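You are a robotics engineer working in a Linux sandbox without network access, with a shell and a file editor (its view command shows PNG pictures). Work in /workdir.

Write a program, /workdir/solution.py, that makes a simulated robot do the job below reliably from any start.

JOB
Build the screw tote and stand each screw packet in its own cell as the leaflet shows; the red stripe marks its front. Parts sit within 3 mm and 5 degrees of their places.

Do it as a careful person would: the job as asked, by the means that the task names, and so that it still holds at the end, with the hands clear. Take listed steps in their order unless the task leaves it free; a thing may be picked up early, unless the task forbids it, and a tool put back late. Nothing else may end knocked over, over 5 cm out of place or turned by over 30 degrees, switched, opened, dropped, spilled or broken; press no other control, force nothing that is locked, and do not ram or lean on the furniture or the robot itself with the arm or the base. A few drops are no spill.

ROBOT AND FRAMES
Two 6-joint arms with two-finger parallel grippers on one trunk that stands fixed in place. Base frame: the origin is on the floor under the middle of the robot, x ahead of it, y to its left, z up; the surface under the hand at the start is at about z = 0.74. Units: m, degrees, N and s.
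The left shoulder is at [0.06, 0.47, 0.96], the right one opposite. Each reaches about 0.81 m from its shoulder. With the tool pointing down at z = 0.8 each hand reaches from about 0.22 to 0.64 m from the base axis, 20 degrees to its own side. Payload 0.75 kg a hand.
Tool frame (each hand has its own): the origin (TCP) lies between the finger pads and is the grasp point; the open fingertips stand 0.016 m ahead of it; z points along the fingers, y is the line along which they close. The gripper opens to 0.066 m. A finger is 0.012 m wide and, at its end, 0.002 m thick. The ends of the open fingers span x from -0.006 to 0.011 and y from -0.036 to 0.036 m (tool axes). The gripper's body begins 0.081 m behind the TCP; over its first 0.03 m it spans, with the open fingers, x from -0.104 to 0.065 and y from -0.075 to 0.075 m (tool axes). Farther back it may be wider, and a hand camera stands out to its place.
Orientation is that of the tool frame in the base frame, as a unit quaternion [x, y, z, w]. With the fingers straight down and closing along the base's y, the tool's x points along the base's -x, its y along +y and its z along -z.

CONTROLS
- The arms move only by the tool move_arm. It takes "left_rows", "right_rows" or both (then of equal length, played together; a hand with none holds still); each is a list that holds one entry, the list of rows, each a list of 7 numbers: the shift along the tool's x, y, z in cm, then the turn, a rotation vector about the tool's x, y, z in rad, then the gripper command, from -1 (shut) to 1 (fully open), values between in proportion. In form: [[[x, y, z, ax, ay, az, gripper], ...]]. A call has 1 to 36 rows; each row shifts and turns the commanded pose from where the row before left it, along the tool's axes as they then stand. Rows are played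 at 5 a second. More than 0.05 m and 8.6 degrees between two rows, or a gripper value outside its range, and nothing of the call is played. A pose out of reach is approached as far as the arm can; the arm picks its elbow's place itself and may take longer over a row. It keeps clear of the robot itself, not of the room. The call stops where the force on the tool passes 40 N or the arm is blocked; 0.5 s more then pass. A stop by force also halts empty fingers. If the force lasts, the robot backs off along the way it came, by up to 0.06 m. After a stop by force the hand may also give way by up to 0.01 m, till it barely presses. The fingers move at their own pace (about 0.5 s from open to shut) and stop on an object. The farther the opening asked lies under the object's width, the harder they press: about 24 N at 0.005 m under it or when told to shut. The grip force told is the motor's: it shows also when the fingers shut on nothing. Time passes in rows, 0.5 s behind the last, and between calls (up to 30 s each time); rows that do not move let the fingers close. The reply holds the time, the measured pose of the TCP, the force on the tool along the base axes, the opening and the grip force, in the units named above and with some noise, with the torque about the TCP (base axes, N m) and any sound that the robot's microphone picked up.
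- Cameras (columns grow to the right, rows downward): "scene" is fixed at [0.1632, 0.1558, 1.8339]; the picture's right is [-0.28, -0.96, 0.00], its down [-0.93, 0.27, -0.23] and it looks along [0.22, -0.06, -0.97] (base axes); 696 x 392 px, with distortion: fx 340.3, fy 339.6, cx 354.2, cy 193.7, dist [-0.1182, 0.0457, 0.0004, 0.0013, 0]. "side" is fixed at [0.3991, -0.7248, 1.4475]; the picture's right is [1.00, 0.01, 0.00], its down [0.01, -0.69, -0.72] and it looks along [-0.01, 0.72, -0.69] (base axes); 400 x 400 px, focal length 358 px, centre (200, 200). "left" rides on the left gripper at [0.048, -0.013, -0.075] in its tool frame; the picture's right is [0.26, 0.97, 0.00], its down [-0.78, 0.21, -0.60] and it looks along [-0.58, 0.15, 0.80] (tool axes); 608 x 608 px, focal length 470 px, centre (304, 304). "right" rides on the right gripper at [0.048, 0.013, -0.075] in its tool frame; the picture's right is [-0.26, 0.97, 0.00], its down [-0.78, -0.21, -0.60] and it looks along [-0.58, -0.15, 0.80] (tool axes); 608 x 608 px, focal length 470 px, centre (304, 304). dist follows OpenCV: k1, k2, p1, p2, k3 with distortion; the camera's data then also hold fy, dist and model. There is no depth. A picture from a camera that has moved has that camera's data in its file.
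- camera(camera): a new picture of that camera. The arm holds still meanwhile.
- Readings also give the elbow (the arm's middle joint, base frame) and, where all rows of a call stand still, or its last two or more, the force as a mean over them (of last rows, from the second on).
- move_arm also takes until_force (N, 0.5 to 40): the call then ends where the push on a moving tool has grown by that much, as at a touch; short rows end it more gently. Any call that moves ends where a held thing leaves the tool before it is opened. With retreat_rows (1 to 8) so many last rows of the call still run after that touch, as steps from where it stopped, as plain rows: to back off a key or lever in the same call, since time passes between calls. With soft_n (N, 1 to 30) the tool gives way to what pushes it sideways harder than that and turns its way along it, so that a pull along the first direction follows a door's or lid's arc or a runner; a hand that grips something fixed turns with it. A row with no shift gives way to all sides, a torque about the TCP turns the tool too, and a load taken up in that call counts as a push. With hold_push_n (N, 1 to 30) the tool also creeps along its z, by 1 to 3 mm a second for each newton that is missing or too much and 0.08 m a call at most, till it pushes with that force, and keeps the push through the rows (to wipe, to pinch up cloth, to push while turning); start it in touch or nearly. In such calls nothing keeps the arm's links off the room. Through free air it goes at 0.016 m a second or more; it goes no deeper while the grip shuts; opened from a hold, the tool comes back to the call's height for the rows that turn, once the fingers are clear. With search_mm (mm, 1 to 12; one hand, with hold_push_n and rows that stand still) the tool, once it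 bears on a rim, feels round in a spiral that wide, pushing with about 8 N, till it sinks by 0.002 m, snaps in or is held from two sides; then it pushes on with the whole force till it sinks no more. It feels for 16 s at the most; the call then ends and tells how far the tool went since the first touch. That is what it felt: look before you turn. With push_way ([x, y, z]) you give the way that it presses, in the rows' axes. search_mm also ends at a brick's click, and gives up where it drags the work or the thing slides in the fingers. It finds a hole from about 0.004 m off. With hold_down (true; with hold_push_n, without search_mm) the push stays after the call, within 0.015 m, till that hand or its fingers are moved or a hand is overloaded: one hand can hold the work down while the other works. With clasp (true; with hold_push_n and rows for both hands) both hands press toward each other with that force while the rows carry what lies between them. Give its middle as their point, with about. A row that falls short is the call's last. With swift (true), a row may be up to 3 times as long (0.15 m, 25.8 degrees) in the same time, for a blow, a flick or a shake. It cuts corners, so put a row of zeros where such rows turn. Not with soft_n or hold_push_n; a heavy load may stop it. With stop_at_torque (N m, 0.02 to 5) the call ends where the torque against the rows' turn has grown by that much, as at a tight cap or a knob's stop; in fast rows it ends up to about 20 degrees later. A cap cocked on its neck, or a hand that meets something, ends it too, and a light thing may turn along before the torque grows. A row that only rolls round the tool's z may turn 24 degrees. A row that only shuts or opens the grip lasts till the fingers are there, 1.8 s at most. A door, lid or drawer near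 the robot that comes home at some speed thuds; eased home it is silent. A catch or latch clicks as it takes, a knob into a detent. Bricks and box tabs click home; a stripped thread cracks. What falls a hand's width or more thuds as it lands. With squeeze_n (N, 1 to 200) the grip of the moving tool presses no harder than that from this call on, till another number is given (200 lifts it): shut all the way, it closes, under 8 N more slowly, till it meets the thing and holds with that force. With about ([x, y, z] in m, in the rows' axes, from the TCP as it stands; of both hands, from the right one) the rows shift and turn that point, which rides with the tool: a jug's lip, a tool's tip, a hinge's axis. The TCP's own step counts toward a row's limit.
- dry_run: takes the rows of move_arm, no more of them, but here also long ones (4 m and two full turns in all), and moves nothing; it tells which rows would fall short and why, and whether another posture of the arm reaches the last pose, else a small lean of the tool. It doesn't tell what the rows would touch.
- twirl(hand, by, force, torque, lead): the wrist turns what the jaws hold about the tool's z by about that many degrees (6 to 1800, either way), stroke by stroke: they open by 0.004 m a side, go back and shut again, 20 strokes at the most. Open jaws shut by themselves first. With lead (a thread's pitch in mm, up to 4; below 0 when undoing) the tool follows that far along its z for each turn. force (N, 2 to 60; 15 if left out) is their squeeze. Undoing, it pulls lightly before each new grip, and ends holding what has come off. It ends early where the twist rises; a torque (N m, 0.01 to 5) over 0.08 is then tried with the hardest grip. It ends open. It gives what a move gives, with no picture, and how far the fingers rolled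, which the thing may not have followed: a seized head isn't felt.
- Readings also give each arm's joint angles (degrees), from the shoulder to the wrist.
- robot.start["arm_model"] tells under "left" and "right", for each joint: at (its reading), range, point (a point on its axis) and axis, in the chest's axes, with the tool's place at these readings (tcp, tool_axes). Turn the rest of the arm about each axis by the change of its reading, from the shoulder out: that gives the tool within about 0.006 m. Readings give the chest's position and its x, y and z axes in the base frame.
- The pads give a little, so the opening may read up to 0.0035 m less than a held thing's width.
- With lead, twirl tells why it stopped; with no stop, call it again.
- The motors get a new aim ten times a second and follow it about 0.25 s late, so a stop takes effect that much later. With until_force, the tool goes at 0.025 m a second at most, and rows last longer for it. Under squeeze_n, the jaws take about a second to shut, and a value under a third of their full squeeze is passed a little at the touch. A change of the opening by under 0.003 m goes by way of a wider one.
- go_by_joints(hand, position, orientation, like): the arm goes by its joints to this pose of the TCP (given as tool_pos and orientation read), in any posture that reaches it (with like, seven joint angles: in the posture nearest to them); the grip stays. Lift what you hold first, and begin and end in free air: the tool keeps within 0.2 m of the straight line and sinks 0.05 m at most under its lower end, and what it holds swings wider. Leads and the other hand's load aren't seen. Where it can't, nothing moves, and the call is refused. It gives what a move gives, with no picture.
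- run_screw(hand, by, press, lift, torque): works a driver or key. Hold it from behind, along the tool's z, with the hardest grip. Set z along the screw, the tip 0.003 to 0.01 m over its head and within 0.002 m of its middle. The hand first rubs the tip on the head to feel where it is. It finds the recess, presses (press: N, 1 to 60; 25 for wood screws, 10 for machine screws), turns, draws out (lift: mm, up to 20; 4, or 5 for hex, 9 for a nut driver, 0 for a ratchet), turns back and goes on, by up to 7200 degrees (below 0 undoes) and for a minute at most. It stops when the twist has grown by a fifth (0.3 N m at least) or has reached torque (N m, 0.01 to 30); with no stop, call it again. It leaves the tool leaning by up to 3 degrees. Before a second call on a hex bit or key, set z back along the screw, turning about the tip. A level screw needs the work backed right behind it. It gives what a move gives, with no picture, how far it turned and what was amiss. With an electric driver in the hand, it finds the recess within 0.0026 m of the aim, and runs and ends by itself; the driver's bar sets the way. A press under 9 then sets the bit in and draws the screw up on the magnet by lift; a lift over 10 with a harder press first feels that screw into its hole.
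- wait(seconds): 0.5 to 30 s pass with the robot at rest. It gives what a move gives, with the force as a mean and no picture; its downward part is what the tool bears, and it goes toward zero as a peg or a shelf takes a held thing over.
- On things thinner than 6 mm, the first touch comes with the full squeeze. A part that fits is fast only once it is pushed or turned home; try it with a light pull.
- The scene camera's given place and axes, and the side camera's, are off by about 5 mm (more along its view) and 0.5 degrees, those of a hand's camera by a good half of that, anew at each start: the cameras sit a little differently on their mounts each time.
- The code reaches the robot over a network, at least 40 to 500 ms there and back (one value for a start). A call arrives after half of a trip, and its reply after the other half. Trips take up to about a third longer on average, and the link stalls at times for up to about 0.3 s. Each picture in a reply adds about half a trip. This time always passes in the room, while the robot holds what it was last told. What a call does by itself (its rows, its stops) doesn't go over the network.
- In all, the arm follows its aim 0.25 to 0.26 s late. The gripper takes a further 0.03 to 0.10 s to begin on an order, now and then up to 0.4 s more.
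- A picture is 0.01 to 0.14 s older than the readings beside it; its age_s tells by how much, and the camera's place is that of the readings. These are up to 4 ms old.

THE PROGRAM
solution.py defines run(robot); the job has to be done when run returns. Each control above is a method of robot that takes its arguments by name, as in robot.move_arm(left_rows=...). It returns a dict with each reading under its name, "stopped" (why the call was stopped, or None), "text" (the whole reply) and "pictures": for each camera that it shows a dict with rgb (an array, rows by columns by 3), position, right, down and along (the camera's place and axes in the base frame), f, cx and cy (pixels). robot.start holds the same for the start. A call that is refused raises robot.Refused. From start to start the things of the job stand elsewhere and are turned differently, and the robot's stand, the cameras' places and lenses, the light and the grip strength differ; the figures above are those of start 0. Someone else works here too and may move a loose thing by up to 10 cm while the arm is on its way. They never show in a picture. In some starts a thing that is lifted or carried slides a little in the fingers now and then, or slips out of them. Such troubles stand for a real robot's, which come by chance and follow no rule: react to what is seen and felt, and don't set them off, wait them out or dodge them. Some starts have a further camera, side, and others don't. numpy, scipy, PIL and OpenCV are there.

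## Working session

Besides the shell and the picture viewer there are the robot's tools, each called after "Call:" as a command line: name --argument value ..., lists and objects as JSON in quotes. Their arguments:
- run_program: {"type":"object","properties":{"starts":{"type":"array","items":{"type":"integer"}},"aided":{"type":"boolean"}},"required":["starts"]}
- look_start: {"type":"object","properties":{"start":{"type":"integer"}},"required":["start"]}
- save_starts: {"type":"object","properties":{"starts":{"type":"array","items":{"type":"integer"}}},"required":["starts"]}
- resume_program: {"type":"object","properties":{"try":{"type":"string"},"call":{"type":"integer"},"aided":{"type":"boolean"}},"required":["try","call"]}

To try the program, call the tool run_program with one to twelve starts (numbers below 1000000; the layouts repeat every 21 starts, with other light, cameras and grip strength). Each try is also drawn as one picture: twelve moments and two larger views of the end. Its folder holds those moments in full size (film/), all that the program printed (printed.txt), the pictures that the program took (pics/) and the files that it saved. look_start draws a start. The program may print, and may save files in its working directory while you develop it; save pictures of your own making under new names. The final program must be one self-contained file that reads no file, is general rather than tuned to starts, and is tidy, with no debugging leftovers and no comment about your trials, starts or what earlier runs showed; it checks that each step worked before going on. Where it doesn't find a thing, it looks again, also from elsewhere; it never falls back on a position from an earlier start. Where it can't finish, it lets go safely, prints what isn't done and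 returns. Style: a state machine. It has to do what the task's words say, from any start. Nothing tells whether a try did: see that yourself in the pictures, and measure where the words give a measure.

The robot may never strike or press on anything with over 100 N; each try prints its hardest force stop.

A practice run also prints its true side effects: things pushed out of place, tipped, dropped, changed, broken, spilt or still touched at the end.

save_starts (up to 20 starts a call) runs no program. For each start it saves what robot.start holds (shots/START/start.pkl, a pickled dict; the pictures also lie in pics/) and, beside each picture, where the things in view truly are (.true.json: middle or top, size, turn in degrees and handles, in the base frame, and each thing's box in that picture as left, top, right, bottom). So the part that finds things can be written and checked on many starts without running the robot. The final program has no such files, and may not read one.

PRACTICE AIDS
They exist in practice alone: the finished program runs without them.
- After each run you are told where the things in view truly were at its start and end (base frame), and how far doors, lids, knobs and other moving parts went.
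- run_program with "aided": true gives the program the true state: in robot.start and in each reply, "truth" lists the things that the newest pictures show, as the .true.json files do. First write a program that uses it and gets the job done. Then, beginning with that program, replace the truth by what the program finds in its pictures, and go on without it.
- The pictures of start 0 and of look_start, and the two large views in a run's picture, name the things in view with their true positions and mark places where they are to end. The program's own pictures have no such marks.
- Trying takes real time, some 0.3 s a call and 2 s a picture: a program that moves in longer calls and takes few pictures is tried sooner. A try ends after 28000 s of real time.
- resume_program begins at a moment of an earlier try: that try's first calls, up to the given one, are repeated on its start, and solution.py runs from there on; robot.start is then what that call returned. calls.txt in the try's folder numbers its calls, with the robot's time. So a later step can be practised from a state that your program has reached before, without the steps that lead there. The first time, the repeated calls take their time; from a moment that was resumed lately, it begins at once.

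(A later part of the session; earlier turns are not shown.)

Call:
run_program --starts '[100024,100025,100026,100027,100028,100029,100030,100031,100032,100033,100042,100046]'

```text
start 100024: the program ran to its end; ended at 1775 s after 977 calls; force stops 0; side effects: none; picture: runs/027_start100024/film.png
truly, at the start (base frame, m): tote floor middle [0.491, 0.053, 0.749], turned -84.0 degrees; grooved corner post middle [0.43, 0.304, 0.778], turned 85.0 degrees; grooved corner post middle [0.35, 0.122, 0.784], turned -91.0 degrees; grooved corner post middle [0.567, -0.152, 0.778], turned 63.0 degrees; grooved corner post middle [0.396, -0.174, 0.778], turned 82.0 degrees; long side board middle [0.318, 0.406, 0.77], turned -85.0 degrees; short end board middle [0.398, 0.412, 0.77], turned -85.0 degrees; notched divider middle [0.478, 0.418, 0.774], turned -85.0 degrees; cap rail middle [0.261, 0.166, 0.748], turned -92.0 degrees; long side board middle [0.358, 0.409, 0.77], turned -85.0 degrees; short end board middle [0.438, 0.415, 0.77], turned -85.0 degrees; notched divider middle [0.518, 0.421, 0.774], turned -85.0 degrees; cap rail middle [0.297, -0.08, 0.748], turned 31.0 degrees; handle board middle [0.557, 0.425, 0.806], turned -85.0 degrees; red screw packet middle [0.628, -0.131, 0.773], turned 62.0 degrees; yellow screw packet middle [0.488, -0.131, 0.773], turned -52.0 degrees
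truly, at the end (base frame, m): tote floor middle [0.463, 0.018, 0.749], turned -90.0 degrees; grooved corner post middle [0.401, 0.125, 0.782], turned 90.0 degrees; grooved corner post middle [0.525, 0.125, 0.782], turned 0.0 degrees; grooved corner post middle [0.525, -0.089, 0.782], turned -90.0 degrees; grooved corner post middle [0.401, -0.089, 0.782], turned 180.0 degrees; long side board middle [0.401, 0.017, 0.78], turned 90.0 degrees; short end board middle [0.463, 0.125, 0.78], turned 0.0 degrees; notched divider middle [0.463, 0.051, 0.774], turned 0.0 degrees; cap rail middle [0.463, 0.126, 0.811], turned 180.0 degrees; long side board middle [0.525, 0.017, 0.78], turned -90.0 degrees; short end board middle [0.463, -0.089, 0.78], turned 180.0 degrees; notched divider middle [0.463, -0.015, 0.774], turned 0.0 degrees; cap rail middle [0.463, -0.09, 0.811], turned 0.0 degrees; handle board middle [0.463, 0.018, 0.816], turned -90.0 degrees; red screw packet middle [0.434, 0.084, 0.791], turned 90.0 degrees; yellow screw packet middle [0.434, 0.019, 0.791], turned -90.0 degrees
The tote is built and filled.

start 100025: the program ran to its end; ended at 2009 s after 1016 calls; force stops 0; side effects: none; picture: runs/027_start100025/film.png
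truly, at the start (base frame, m): tote floor middle [0.552, -0.067, 0.749], turned -90.0 degrees; grooved corner post middle [0.482, 0.119, 0.778], turned 31.0 degrees; grooved corner post middle [0.41, 0.087, 0.778], turned -75.0 degrees; grooved corner post middle [0.317, 0.006, 0.778], turned 54.0 degrees; grooved corner post middle [0.329, -0.114, 0.778], turned 34.0 degrees; long side board middle [0.373, 0.22, 0.77], turned -86.0 degrees; short end board middle [0.453, 0.226, 0.77], turned -86.0 degrees; notched divider middle [0.533, 0.232, 0.774], turned -86.0 degrees; cap rail middle [0.313, 0.125, 0.748], turned 91.0 degrees; long side board middle [0.413, 0.223, 0.77], turned -86.0 degrees; short end board middle [0.493, 0.229, 0.77], turned -86.0 degrees; notched divider middle [0.573, 0.235, 0.774], turned -86.0 degrees; cap rail middle [0.491, -0.254, 0.748], turned -7.0 degrees; handle board middle [0.613, 0.237, 0.806], turned -86.0 degrees; red screw packet middle [0.539, -0.487, 0.773], turned 47.0 degrees; yellow screw packet middle [0.38, -0.335, 0.773], turned 69.0 degrees
truly, at the end (base frame, m): tote floor middle [0.515, -0.032, 0.749], turned -88.0 degrees; grooved corner post middle [0.45, 0.073, 0.782], turned 92.0 degrees; grooved corner post middle [0.58, -0.138, 0.782], turned -88.0 degrees; grooved corner post middle [0.574, 0.077, 0.782], turned 2.0 degrees; grooved corner post middle [0.456, -0.141, 0.782], turned -179.0 degrees; long side board middle [0.454, -0.034, 0.78], turned -88.0 degrees; short end board middle [0.512, 0.075, 0.78], turned 2.0 degrees; notched divider middle [0.514, 0.001, 0.774], turned 2.0 degrees; cap rail middle [0.513, 0.076, 0.811], turned -178.0 degrees; long side board middle [0.577, -0.03, 0.78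], turned -89.0 degrees; short end board middle [0.518, -0.139, 0.78], turned 1.0 degrees; notched divider middle [0.516, -0.065, 0.774], turned 2.0 degrees; cap rail middle [0.518, -0.14, 0.811], turned -179.0 degrees; handle board middle [0.516, -0.032, 0.816], turned -88.0 degrees; red screw packet middle [0.486, 0.036, 0.791], turned -88.0 degrees; yellow screw packet middle [0.486, -0.033, 0.791], turned -88.0 degrees
The tote is built and filled.

start 100026: the program ran to its end; ended at 2027 s after 1025 calls; force stops 0; side effects: tt block was pushed out of place; picture: runs/027_start100026/film.png
truly, at the start (base frame, m): tote floor middle [0.593, 0.099, 0.749], turned -90.0 degrees; grooved corner post middle [0.713, 0.279, 0.778], turned -13.0 degrees; grooved corner post middle [0.368, 0.326, 0.778], turned 57.0 degrees; grooved corner post middle [0.542, 0.285, 0.778], turned -36.0 degrees; grooved corner post middle [0.454, 0.26, 0.778], turned 174.0 degrees; long side board middle [0.42, 0.408, 0.77], turned -96.0 degrees; short end board middle [0.5, 0.399, 0.77], turned -96.0 degrees; notched divider middle [0.579, 0.391, 0.774], turned -96.0 degrees; cap rail middle [0.364, 0.187, 0.748], turned -70.0 degrees; long side board middle [0.46, 0.403, 0.77], turned -96.0 degrees; short end board middle [0.54, 0.395, 0.77], turned -96.0 degrees; notched divider middle [0.619, 0.386, 0.774], turned -96.0 degrees; cap rail middle [0.399, -0.042, 0.748], turned -88.0 degrees; handle board middle [0.659, 0.382, 0.806], turned -96.0 degrees; red screw packet middle [0.414, -0.186, 0.773], turned 173.0 degrees; yellow screw packet middle [0.502, -0.168, 0.773], turned 12.0 degrees
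truly, at the end (base frame, m): tote floor middle [0.414, 0.032, 0.749], turned -91.0 degrees; grooved corner post middle [0.475, -0.076, 0.782], turned -91.0 degrees; grooved corner post middle [0.351, -0.075, 0.782], turned 179.0 degrees; grooved corner post middle [0.477, 0.138, 0.782], turned -1.0 degrees; grooved corner post middle [0.353, 0.14, 0.782], turned 89.0 degrees; long side board middle [0.476, 0.03, 0.78], turned 89.0 degrees; short end board middle [0.415, 0.139, 0.78], turned -1.0 degrees; notched divider middle [0.415, 0.064, 0.774], turned -1.0 degrees; cap rail middle [0.414, 0.14, 0.811], turned 179.0 degrees; long side board middle [0.352, 0.031, 0.78], turned -91.0 degrees; short end board middle [0.413, -0.076, 0.78], turned 0.0 degrees; notched divider middle [0.414, -0.001, 0.774], turned -1.0 degrees; cap rail middle [0.412, -0.075, 0.811], turned -1.0 degrees; handle board middle [0.415, 0.031, 0.816], turned -91.0 degrees; red screw packet middle [0.476, 0.266, 0.773], turned 0.0 degrees; yellow screw packet middle [0.386, 0.033, 0.791], turned -91.0 degrees

start 100027: the program ran to its end; ended at 1951 s after 1037 calls; force stops 0; side effects: none; picture: runs/027_start100027/film.png
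truly, at the start (base frame, m): tote floor middle [0.473, 0.08, 0.749], turned -89.0 degrees; grooved corner post middle [0.35, 0.133, 0.784], turned -90.0 degrees; grooved corner post middle [0.625, 0.038, 0.778], turned -101.0 degrees; grooved corner post middle [0.389, -0.283, 0.778], turned -3.0 degrees; grooved corner post middle [0.512, -0.101, 0.778], turned -180.0 degrees; long side board middle [0.349, 0.327, 0.77], turned -96.0 degrees; short end board middle [0.429, 0.319, 0.77], turned -96.0 degrees; notched divider middle [0.509, 0.31, 0.774], turned -96.0 degrees; cap rail middle [0.297, 0.209, 0.748], turned -87.0 degrees; long side board middle [0.389, 0.323, 0.77], turned -96.0 degrees; short end board middle [0.469, 0.314, 0.77], turned -96.0 degrees; notched divider middle [0.548, 0.306, 0.774], turned -96.0 degrees; cap rail middle [0.275, -0.003, 0.748], turned 83.0 degrees; handle board middle [0.588, 0.301, 0.806], turned -96.0 degrees; red screw packet middle [0.591, -0.147, 0.773], turned 141.0 degrees; yellow screw packet middle [0.692, -0.305, 0.773], turned -178.0 degrees
truly, at the end (base frame, m): tote floor middle [0.464, 0.034, 0.749], turned -90.0 degrees; grooved corner post middle [0.525, 0.142, 0.782], turned 0.0 degrees; grooved corner post middle [0.401, 0.141, 0.782], turned 90.0 degrees; grooved corner post middle [0.526, -0.073, 0.782], turned -90.0 degrees; grooved corner post middle [0.402, -0.074, 0.782], turned -180.0 degrees; long side board middle [0.526, 0.034, 0.78], turned -90.0 degrees; short end board middle [0.462, 0.141, 0.78], turned 1.0 degrees; notched divider middle [0.463, 0.067, 0.774], turned 0.0 degrees; cap rail middle [0.463, 0.142, 0.811], turned -179.0 degrees; long side board middle [0.401, 0.033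, 0.78], turned 90.0 degrees; short end board middle [0.464, -0.073, 0.78], turned -180.0 degrees; notched divider middle [0.464, 0.001, 0.774], turned 0.0 degrees; cap rail middle [0.464, -0.074, 0.811], turned 0.0 degrees; handle board middle [0.463, 0.034, 0.816], turned -90.0 degrees; red screw packet middle [0.435, 0.1, 0.791], turned 91.0 degrees; yellow screw packet middle [0.434, 0.034, 0.791], turned 91.0 degrees
The tote is built and filled.

start 100028: the program ran to its end; ended at 1691 s after 942 calls; force stops 0; side effects: none; picture: runs/027_start100028/film.png
truly, at the start (base frame, m): tote floor middle [0.471, 0.026, 0.749], turned -90.0 degrees; grooved corner post middle [0.397, -0.169, 0.778], turned 76.0 degrees; grooved corner post middle [0.598, 0.01, 0.778], turned 170.0 degrees; grooved corner post middle [0.517, -0.16, 0.778], turned -31.0 degrees; grooved corner post middle [0.371, -0.295, 0.778], turned 5.0 degrees; long side board middle [0.375, 0.277, 0.77], turned -69.0 degrees; short end board middle [0.449, 0.306, 0.77], turned -69.0 degrees; notched divider middle [0.524, 0.334, 0.774], turned -69.0 degrees; cap rail middle [0.284, 0.176, 0.748], turned -77.0 degrees; long side board middle [0.412, 0.291, 0.77], turned -69.0 degrees; short end board middle [0.487, 0.32, 0.77], turned -69.0 degrees; notched divider middle [0.561, 0.349, 0.774], turned -69.0 degrees; cap rail middle [0.278, -0.092, 0.748], turned -75.0 degrees; handle board middle [0.599, 0.363, 0.806], turned -69.0 degrees; red screw packet middle [0.414, -0.233, 0.773], turned 111.0 degrees; yellow screw packet middle [0.316, -0.398, 0.773], turned -144.0 degrees
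truly, at the end (base frame, m): tote floor middle [0.463, 0.004, 0.749], turned -89.0 degrees; grooved corner post middle [0.402, -0.104, 0.782], turned -179.0 degrees; grooved corner post middle [0.4, 0.11, 0.782], turned 91.0 degrees; grooved corner post middle [0.526, -0.103, 0.782], turned -89.0 degrees; grooved corner post middle [0.524, 0.111, 0.782], turned 1.0 degrees; long side board middle [0.401, 0.002, 0.78], turned 90.0 degrees; short end board middle [0.462, 0.111, 0.78], turned 1.0 degrees; notched divider middle [0.462, 0.036, 0.774], turned 1.0 degrees; cap rail middle [0.463, 0.112, 0.811], turned -179.0 degrees; long side board middle [0.525, 0.003, 0.78], turned 90.0 degrees; short end board middle [0.464, -0.104, 0.78], turned 0.0 degrees; notched divider middle [0.463, -0.03, 0.774], turned -179.0 degrees; cap rail middle [0.464, -0.105, 0.811], turned -180.0 degrees; handle board middle [0.463, 0.003, 0.816], turned -89.0 degrees; red screw packet middle [0.433, 0.07, 0.791], turned -90.0 degrees; yellow screw packet middle [0.434, 0.004, 0.791], turned 90.0 degrees
The tote is built and filled.

start 100029: the program ran to its end; ended at 2220 s after 1075 calls; force stops 0; side effects: none; picture: runs/027_start100029/film.png
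truly, at the start (base frame, m): tote floor middle [0.533, 0.023, 0.749], turned -96.0 degrees; grooved corner post middle [0.489, 0.465, 0.778], turned 68.0 degrees; grooved corner post middle [0.527, -0.238, 0.778], turned 162.0 degrees; grooved corner post middle [0.51, 0.216, 0.778], turned 160.0 degrees; grooved corner post middle [0.378, -0.371, 0.778], turned -31.0 degrees; long side board middle [0.327, 0.323, 0.77], turned -91.0 degrees; short end board middle [0.406, 0.321, 0.77], turned -91.0 degrees; notched divider middle [0.486, 0.319, 0.774], turned -91.0 degrees; cap rail middle [0.273, 0.169, 0.748], turned 87.0 degrees; long side board middle [0.367, 0.322, 0.77], turned -91.0 degrees; short end board middle [0.446, 0.32, 0.77], turned -91.0 degrees; notched divider middle [0.526, 0.318, 0.774], turned -91.0 degrees; cap rail middle [0.274, -0.052, 0.748], turned -96.0 degrees; handle board middle [0.566, 0.317, 0.806], turned -91.0 degrees; red screw packet middle [0.361, -0.224, 0.773], turned 65.0 degrees; yellow screw packet middle [0.363, -0.308, 0.773], turned -175.0 degrees
truly, at the end (base frame, m): tote floor middle [0.466, 0.011, 0.749], turned -92.0 degrees; grooved corner post middle [0.4, -0.094, 0.782], turned 178.0 degrees; grooved corner post middle [0.408, 0.121, 0.782], turned 88.0 degrees; grooved corner post middle [0.524, -0.098, 0.782], turned -92.0 degrees; long side board middle [0.528, 0.01, 0.78], turned -92.0 degrees; short end board middle [0.47, 0.119, 0.78], turned -2.0 degrees; notched divider middle [0.467, 0.044, 0.774], turned -2.0 degrees; cap rail middle [0.47, 0.119, 0.811], turned 178.0 degrees; long side board middle [0.404, 0.014, 0.78], turned 88.0 degrees; short end board middle [0.462, -0.096, 0.78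], turned -2.0 degrees; notched divider middle [0.465, -0.022, 0.774], turned -2.0 degrees; cap rail middle [0.463, -0.096, 0.811], turned 178.0 degrees; handle board middle [0.466, 0.012, 0.816], turned -92.0 degrees; red screw packet middle [0.44, 0.078, 0.791], turned -92.0 degrees; yellow screw packet middle [0.438, 0.012, 0.791], turned -92.0 degrees; green screw packet middle [0.436, -0.054, 0.791], turned 88.0 degrees
The tote is built and filled.

start 100030: the program ran to its end; ended at 2006 s after 1116 calls; force stops 0; side effects: none; picture: runs/027_start100030/film.png
truly, at the start (base frame, m): tote floor middle [0.497, -0.048, 0.749], turned -85.0 degrees; grooved corner post middle [0.338, 0.119, 0.778], turned 69.0 degrees; grooved corner post middle [0.275, -0.214, 0.778], turned -169.0 degrees; grooved corner post middle [0.614, -0.248, 0.778], turned -134.0 degrees; grooved corner post middle [0.698, -0.246, 0.778], turned 49.0 degrees; long side board middle [0.361, 0.258, 0.77], turned -95.0 degrees; short end board middle [0.441, 0.251, 0.77], turned -95.0 degrees; notched divider middle [0.52, 0.244, 0.774], turned -95.0 degrees; cap rail middle [0.285, 0.154, 0.748], turned 93.0 degrees; long side board middle [0.401, 0.255, 0.77], turned -95.0 degrees; short end board middle [0.48, 0.248, 0.77], turned -95.0 degrees; notched divider middle [0.56, 0.24, 0.774], turned -95.0 degrees; cap rail middle [0.282, -0.095, 0.748], turned -99.0 degrees; handle board middle [0.6, 0.237, 0.806], turned -95.0 degrees; red screw packet middle [0.526, -0.359, 0.773], turned -122.0 degrees; yellow screw packet middle [0.354, -0.484, 0.773], turned -178.0 degrees
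truly, at the end (base frame, m): tote floor middle [0.469, -0.019, 0.749], turned -93.0 degrees; grooved corner post middle [0.412, 0.091, 0.782], turned 87.0 degrees; grooved corner post middle [0.402, -0.123, 0.782], turned 177.0 degrees; grooved corner post middle [0.526, -0.129, 0.782], turned -93.0 degrees; grooved corner post middle [0.536, 0.085, 0.782], turned -3.0 degrees; long side board middle [0.407, -0.015, 0.78], turned 87.0 degrees; short end board middle [0.474, 0.088, 0.78], turned -3.0 degrees; notched divider middle [0.47, 0.014, 0.774], turned -3.0 degrees; cap rail middle [0.473, 0.089, 0.811], turned 177.0 degrees; long side board middle [0.531, -0.021, 0.78], turned 87.0 degrees; short end board middle [0.464, -0.126, 0.78], turned -3.0 degrees; notched divider middle [0.467, -0.052, 0.774], turned 177.0 degrees; cap rail middle [0.465, -0.127, 0.811], turned 177.0 degrees; handle board middle [0.469, -0.019, 0.816], turned -93.0 degrees; red screw packet middle [0.444, 0.049, 0.791], turned 87.0 degrees; yellow screw packet middle [0.44, -0.016, 0.791], turned 87.0 degrees
The tote is built and filled.

start 100031: the program ran to its end; ended at 1481 s after 824 calls; force stops 0; side effects: tt block was pushed out of place; picture: runs/027_start100031/film.png
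truly, at the start (base frame, m): tote floor middle [0.549, 0.006, 0.749], turned -91.0 degrees; grooved corner post middle [0.519, 0.185, 0.778], turned 45.0 degrees; grooved corner post middle [0.387, 0.137, 0.778], turned 86.0 degrees; grooved corner post middle [0.338, -0.265, 0.778], turned 62.0 degrees; grooved corner post middle [0.462, -0.268, 0.778], turned 44.0 degrees; long side board middle [0.367, 0.346, 0.77], turned -105.0 degrees; short end board middle [0.444, 0.326, 0.77], turned -105.0 degrees; notched divider middle [0.522, 0.306, 0.774], turned -105.0 degrees; cap rail middle [0.311, 0.105, 0.748], turned -90.0 degrees; long side board middle [0.406, 0.336, 0.77], turned -105.0 degrees; short end board middle [0.483, 0.316, 0.77], turned -105.0 degrees; notched divider middle [0.561, 0.296, 0.774], turned -105.0 degrees; cap rail middle [0.34, -0.083, 0.748], turned -97.0 degrees; handle board middle [0.599, 0.286, 0.806], turned -105.0 degrees; red screw packet middle [0.565, -0.302, 0.773], turned 7.0 degrees; yellow screw packet middle [0.407, -0.352, 0.773], turned 86.0 degrees
truly, at the end (base frame, m): tote floor middle [0.361, 0.013, 0.749], turned -90.0 degrees; grooved corner post middle [0.298, 0.12, 0.782], turned 90.0 degrees; grooved corner post middle [0.422, 0.12, 0.782], turned 0.0 degrees; grooved corner post middle [0.299, -0.094, 0.782], turned 180.0 degrees; grooved corner post middle [0.422, -0.094, 0.782], turned -90.0 degrees; long side board middle [0.423, 0.012, 0.78], turned -90.0 degrees; short end board middle [0.36, 0.121, 0.78], turned 0.0 degrees; notched divider middle [0.36, 0.046, 0.774], turned 0.0 degrees; cap rail middle [0.515, 0.551, 0.748], turned 149.0 degrees; long side board middle [0.299, 0.014,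 0.78], turned -90.0 degrees; short end board middle [0.36, -0.094, 0.78], turned -180.0 degrees; notched divider middle [0.36, -0.02, 0.774], turned 0.0 degrees; cap rail middle [0.36, 0.121, 0.811], turned 0.0 degrees; handle board middle [0.36, 0.013, 0.816], turned -90.0 degrees; red screw packet middle [0.565, -0.302, 0.773], turned 7.0 degrees; yellow screw packet middle [0.407, -0.352, 0.773], turned 86.0 degrees
Not done, not in place: rail, red packet, green packet, blue packet, purple packet, orange packet, yellow packet, holder of the posts

start 100032: the program ran to its end; ended at 1769 s after 986 calls; force stops 0; side effects: tt block was pushed out of place; picture: runs/027_start100032/film.png
truly, at the start (base frame, m): tote floor middle [0.549, 0.023, 0.749], turned -88.0 degrees; grooved corner post middle [0.498, 0.232, 0.778], turned 147.0 degrees; grooved corner post middle [0.354, 0.144, 0.778], turned 145.0 degrees; grooved corner post middle [0.675, -0.165, 0.778], turned -136.0 degrees; grooved corner post middle [0.394, 0.225, 0.778], turned -11.0 degrees; long side board middle [0.369, 0.356, 0.77], turned -90.0 degrees; short end board middle [0.449, 0.356, 0.77], turned -90.0 degrees; notched divider middle [0.529, 0.356, 0.774], turned -90.0 degrees; cap rail middle [0.307, 0.128, 0.748], turned 93.0 degrees; long side board middle [0.409, 0.356, 0.77], turned -90.0 degrees; short end board middle [0.489, 0.356, 0.77], turned -90.0 degrees; notched divider middle [0.569, 0.356, 0.774], turned -90.0 degrees; cap rail middle [0.375, -0.188, 0.748], turned 2.0 degrees; handle board middle [0.609, 0.356, 0.806], turned -90.0 degrees; red screw packet middle [0.485, -0.274, 0.773], turned 81.0 degrees; yellow screw packet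 middle [0.568, -0.194, 0.773], turned 125.0 degrees
truly, at the end (base frame, m): tote floor middle [0.523, 0.001, 0.749], turned -92.0 degrees; grooved corner post middle [0.588, 0.106, 0.782], turned -2.0 degrees; grooved corner post middle [0.457, -0.105, 0.782], turned 178.0 degrees; grooved corner post middle [0.581, -0.109, 0.782], turned -92.0 degrees; grooved corner post middle [0.464, 0.109, 0.782], turned 88.0 degrees; long side board middle [0.46, 0.002, 0.78], turned -92.0 degrees; short end board middle [0.525, 0.107, 0.78], turned -1.0 degrees; notched divider middle [0.523, 0.034, 0.774], turned -2.0 degrees; cap rail middle [0.526, 0.108, 0.811], turned 179.0 degrees; long side board middle [0.584, -0.002, 0.78], turned 88.0 degrees; short end board middle [0.519, -0.107, 0.78], turned 178.0 degrees; notched divider middle [0.522, -0.032, 0.774], turned -2.0 degrees; cap rail middle [0.519, -0.107, 0.811], turned 178.0 degrees; handle board middle [0.523, 0.001, 0.816], turned -92.0 degrees; red screw packet middle [0.498, 0.068, 0.791], turned 89.0 degrees; yellow screw packet middle [0.494, 0.002, 0.791], turned 88.0 degrees
The tote is built and filled.

start 100033: the program ran to its end; ended at 2178 s after 1211 calls; force stops 0; side effects: none; picture: runs/027_start100033/film.png
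truly, at the start (base frame, m): tote floor middle [0.578, 0.113, 0.749], turned -101.0 degrees; grooved corner post middle [0.384, -0.053, 0.778], turned -92.0 degrees; grooved corner post middle [0.392, 0.26, 0.778], turned -41.0 degrees; grooved corner post middle [0.344, -0.245, 0.778], turned 163.0 degrees; grooved corner post middle [0.398, 0.027, 0.784], turned -89.0 degrees; long side board middle [0.401, 0.446, 0.77], turned -97.0 degrees; short end board middle [0.48, 0.437, 0.77], turned -97.0 degrees; notched divider middle [0.56, 0.427, 0.774], turned -97.0 degrees; cap rail middle [0.318, 0.18, 0.748], turned 110.0 degrees; long side board middle [0.44, 0.441, 0.77], turned -97.0 degrees; short end board middle [0.52, 0.432, 0.77], turned -97.0 degrees; notched divider middle [0.599, 0.423, 0.774], turned -97.0 degrees; cap rail middle [0.327, -0.026, 0.748], turned -106.0 degrees; handle board middle [0.639, 0.418, 0.806], turned -97.0 degrees; red screw packet middle [0.441, -0.25, 0.773], turned -14.0 degrees; yellow screw packet middle [0.615, -0.264, 0.773], turned 159.0 degrees
truly, at the end (base frame, m): tote floor middle [0.514, 0.032, 0.749], turned -93.0 degrees; grooved corner post middle [0.571, -0.078, 0.782], turned -92.0 degrees; grooved corner post middle [0.456, 0.142, 0.782], turned 88.0 degrees; grooved corner post middle [0.447, -0.072, 0.782], turned 177.0 degrees; grooved corner post middle [0.58, 0.137, 0.782], turned -2.0 degrees; long side board middle [0.451, 0.034, 0.78], turned -93.0 degrees; short end board middle [0.518, 0.14, 0.78], turned -2.0 degrees; notched divider middle [0.515, 0.065, 0.774], turned -3.0 degrees; cap rail middle [0.518, 0.14, 0.811], turned -2.0 degrees; long side board middle [0.576, 0.029, 0.78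], turned -93.0 degrees; short end board middle [0.508, -0.075, 0.78], turned 177.0 degrees; notched divider middle [0.512, -0.001, 0.774], turned -3.0 degrees; cap rail middle [0.509, -0.075, 0.811], turned 178.0 degrees; handle board middle [0.514, 0.032, 0.816], turned -93.0 degrees; red screw packet middle [0.489, 0.099, 0.791], turned -93.0 degrees; yellow screw packet middle [0.484, 0.034, 0.791], turned 88.0 degrees
The tote is built and filled.

start 100042: the program ran to its end; ended at 1773 s after 968 calls; force stops 0; side effects: none; picture: runs/027_start100042/film.png
truly, at the start (base frame, m): tote floor middle [0.534, 0.045, 0.749], turned -91.0 degrees; grooved corner post middle [0.383, 0.209, 0.778], turned -48.0 degrees; grooved corner post middle [0.669, 0.018, 0.778], turned 5.0 degrees; grooved corner post middle [0.411, 0.002, 0.784], turned -89.0 degrees; grooved corner post middle [0.637, -0.116, 0.778], turned -28.0 degrees; long side board middle [0.316, 0.339, 0.77], turned -86.0 degrees; short end board middle [0.395, 0.344, 0.77], turned -86.0 degrees; notched divider middle [0.475, 0.35, 0.774], turned -86.0 degrees; cap rail middle [0.335, 0.078, 0.748], turned -112.0 degrees; long side board middle [0.355, 0.342, 0.77], turned -86.0 degrees; short end board middle [0.435, 0.347, 0.77], turned -86.0 degrees; notched divider middle [0.515, 0.353, 0.774], turned -86.0 degrees; cap rail middle [0.522, -0.21, 0.748], turned 99.0 degrees; handle board middle [0.555, 0.356, 0.806], turned -86.0 degrees; red screw packet middle [0.494, -0.346, 0.773], turned -73.0 degrees; yellow screw packet middle [0.642, -0.221, 0.773], turned 132.0 degrees
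truly, at the end (base frame, m): tote floor middle [0.532, 0.003, 0.749], turned -91.0 degrees; grooved corner post middle [0.472, 0.111, 0.782], turned 89.0 degrees; grooved corner post middle [0.596, 0.109, 0.782], turned -1.0 degrees; grooved corner post middle [0.467, -0.103, 0.782], turned 179.0 degrees; grooved corner post middle [0.591, -0.105, 0.782], turned -91.0 degrees; long side board middle [0.469, 0.003, 0.78], turned -91.0 degrees; short end board middle [0.534, 0.11, 0.78], turned -1.0 degrees; notched divider middle [0.532, 0.036, 0.774], turned -1.0 degrees; cap rail middle [0.534, 0.111, 0.811], turned 179.0 degrees; long side board middle [0.593, 0.001, 0.78], turned 89.0 degrees; short end board middle [0.528, -0.104, 0.78], turned 179.0 degrees; notched divider middle [0.53, -0.031, 0.775], turned -1.0 degrees; cap rail middle [0.53, -0.104, 0.811], turned 179.0 degrees; handle board middle [0.53, 0.002, 0.816], turned -91.0 degrees; red screw packet middle [0.504, 0.07, 0.791], turned 89.0 degrees; yellow screw packet middle [0.503, 0.005, 0.791], turned 89.0 degrees
The tote is built and filled.

start 100046: the program ran to its end; ended at 2006 s after 1110 calls; force stops 0; side effects: none; picture: runs/027_start100046/film.png
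truly, at the start (base frame, m): tote floor middle [0.552, -0.067, 0.749], turned -90.0 degrees; grooved corner post middle [0.482, 0.119, 0.778], turned 31.0 degrees; grooved corner post middle [0.41, 0.087, 0.778], turned -75.0 degrees; grooved corner post middle [0.317, 0.006, 0.778], turned 54.0 degrees; grooved corner post middle [0.329, -0.114, 0.778], turned 34.0 degrees; long side board middle [0.373, 0.22, 0.77], turned -86.0 degrees; short end board middle [0.453, 0.226, 0.77], turned -86.0 degrees; notched divider middle [0.533, 0.232, 0.774], turned -86.0 degrees; cap rail middle [0.313, 0.125, 0.748], turned 91.0 degrees; long side board middle [0.413, 0.223, 0.77], turned -86.0 degrees; short end board middle [0.493, 0.229, 0.77], turned -86.0 degrees; notched divider middle [0.573, 0.235, 0.774], turned -86.0 degrees; cap rail middle [0.491, -0.254, 0.748], turned -7.0 degrees; handle board middle [0.613, 0.237, 0.806], turned -86.0 degrees; red screw packet middle [0.539, -0.487, 0.773], turned 47.0 degrees; yellow screw packet middle [0.38, -0.335, 0.773], turned 69.0 degrees
truly, at the end (base frame, m): tote floor middle [0.52, -0.03, 0.749], turned -90.0 degrees; grooved corner post middle [0.458, 0.077, 0.782], turned 90.0 degrees; grooved corner post middle [0.581, -0.138, 0.782], turned -90.0 degrees; grooved corner post middle [0.582, 0.077, 0.782], turned 0.0 degrees; grooved corner post middle [0.457, -0.137, 0.782], turned 180.0 degrees; long side board middle [0.457, -0.031, 0.78], turned 90.0 degrees; short end board middle [0.52, 0.077, 0.78], turned 0.0 degrees; notched divider middle [0.52, 0.003, 0.774], turned 0.0 degrees; cap rail middle [0.52, 0.077, 0.811], turned 180.0 degrees; long side board middle [0.581, -0.032, 0.78], turned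 90.0 degrees; short end board middle [0.519, -0.137, 0.78], turned -1.0 degrees; notched divider middle [0.52, -0.064, 0.774], turned 0.0 degrees; cap rail middle [0.519, -0.138, 0.811], turned 179.0 degrees; handle board middle [0.52, -0.03, 0.816], turned -90.0 degrees; red screw packet middle [0.491, 0.038, 0.791], turned -91.0 degrees; yellow screw packet middle [0.491, -0.03, 0.791], turned -90.0 degrees
The tote is built and filled.
```

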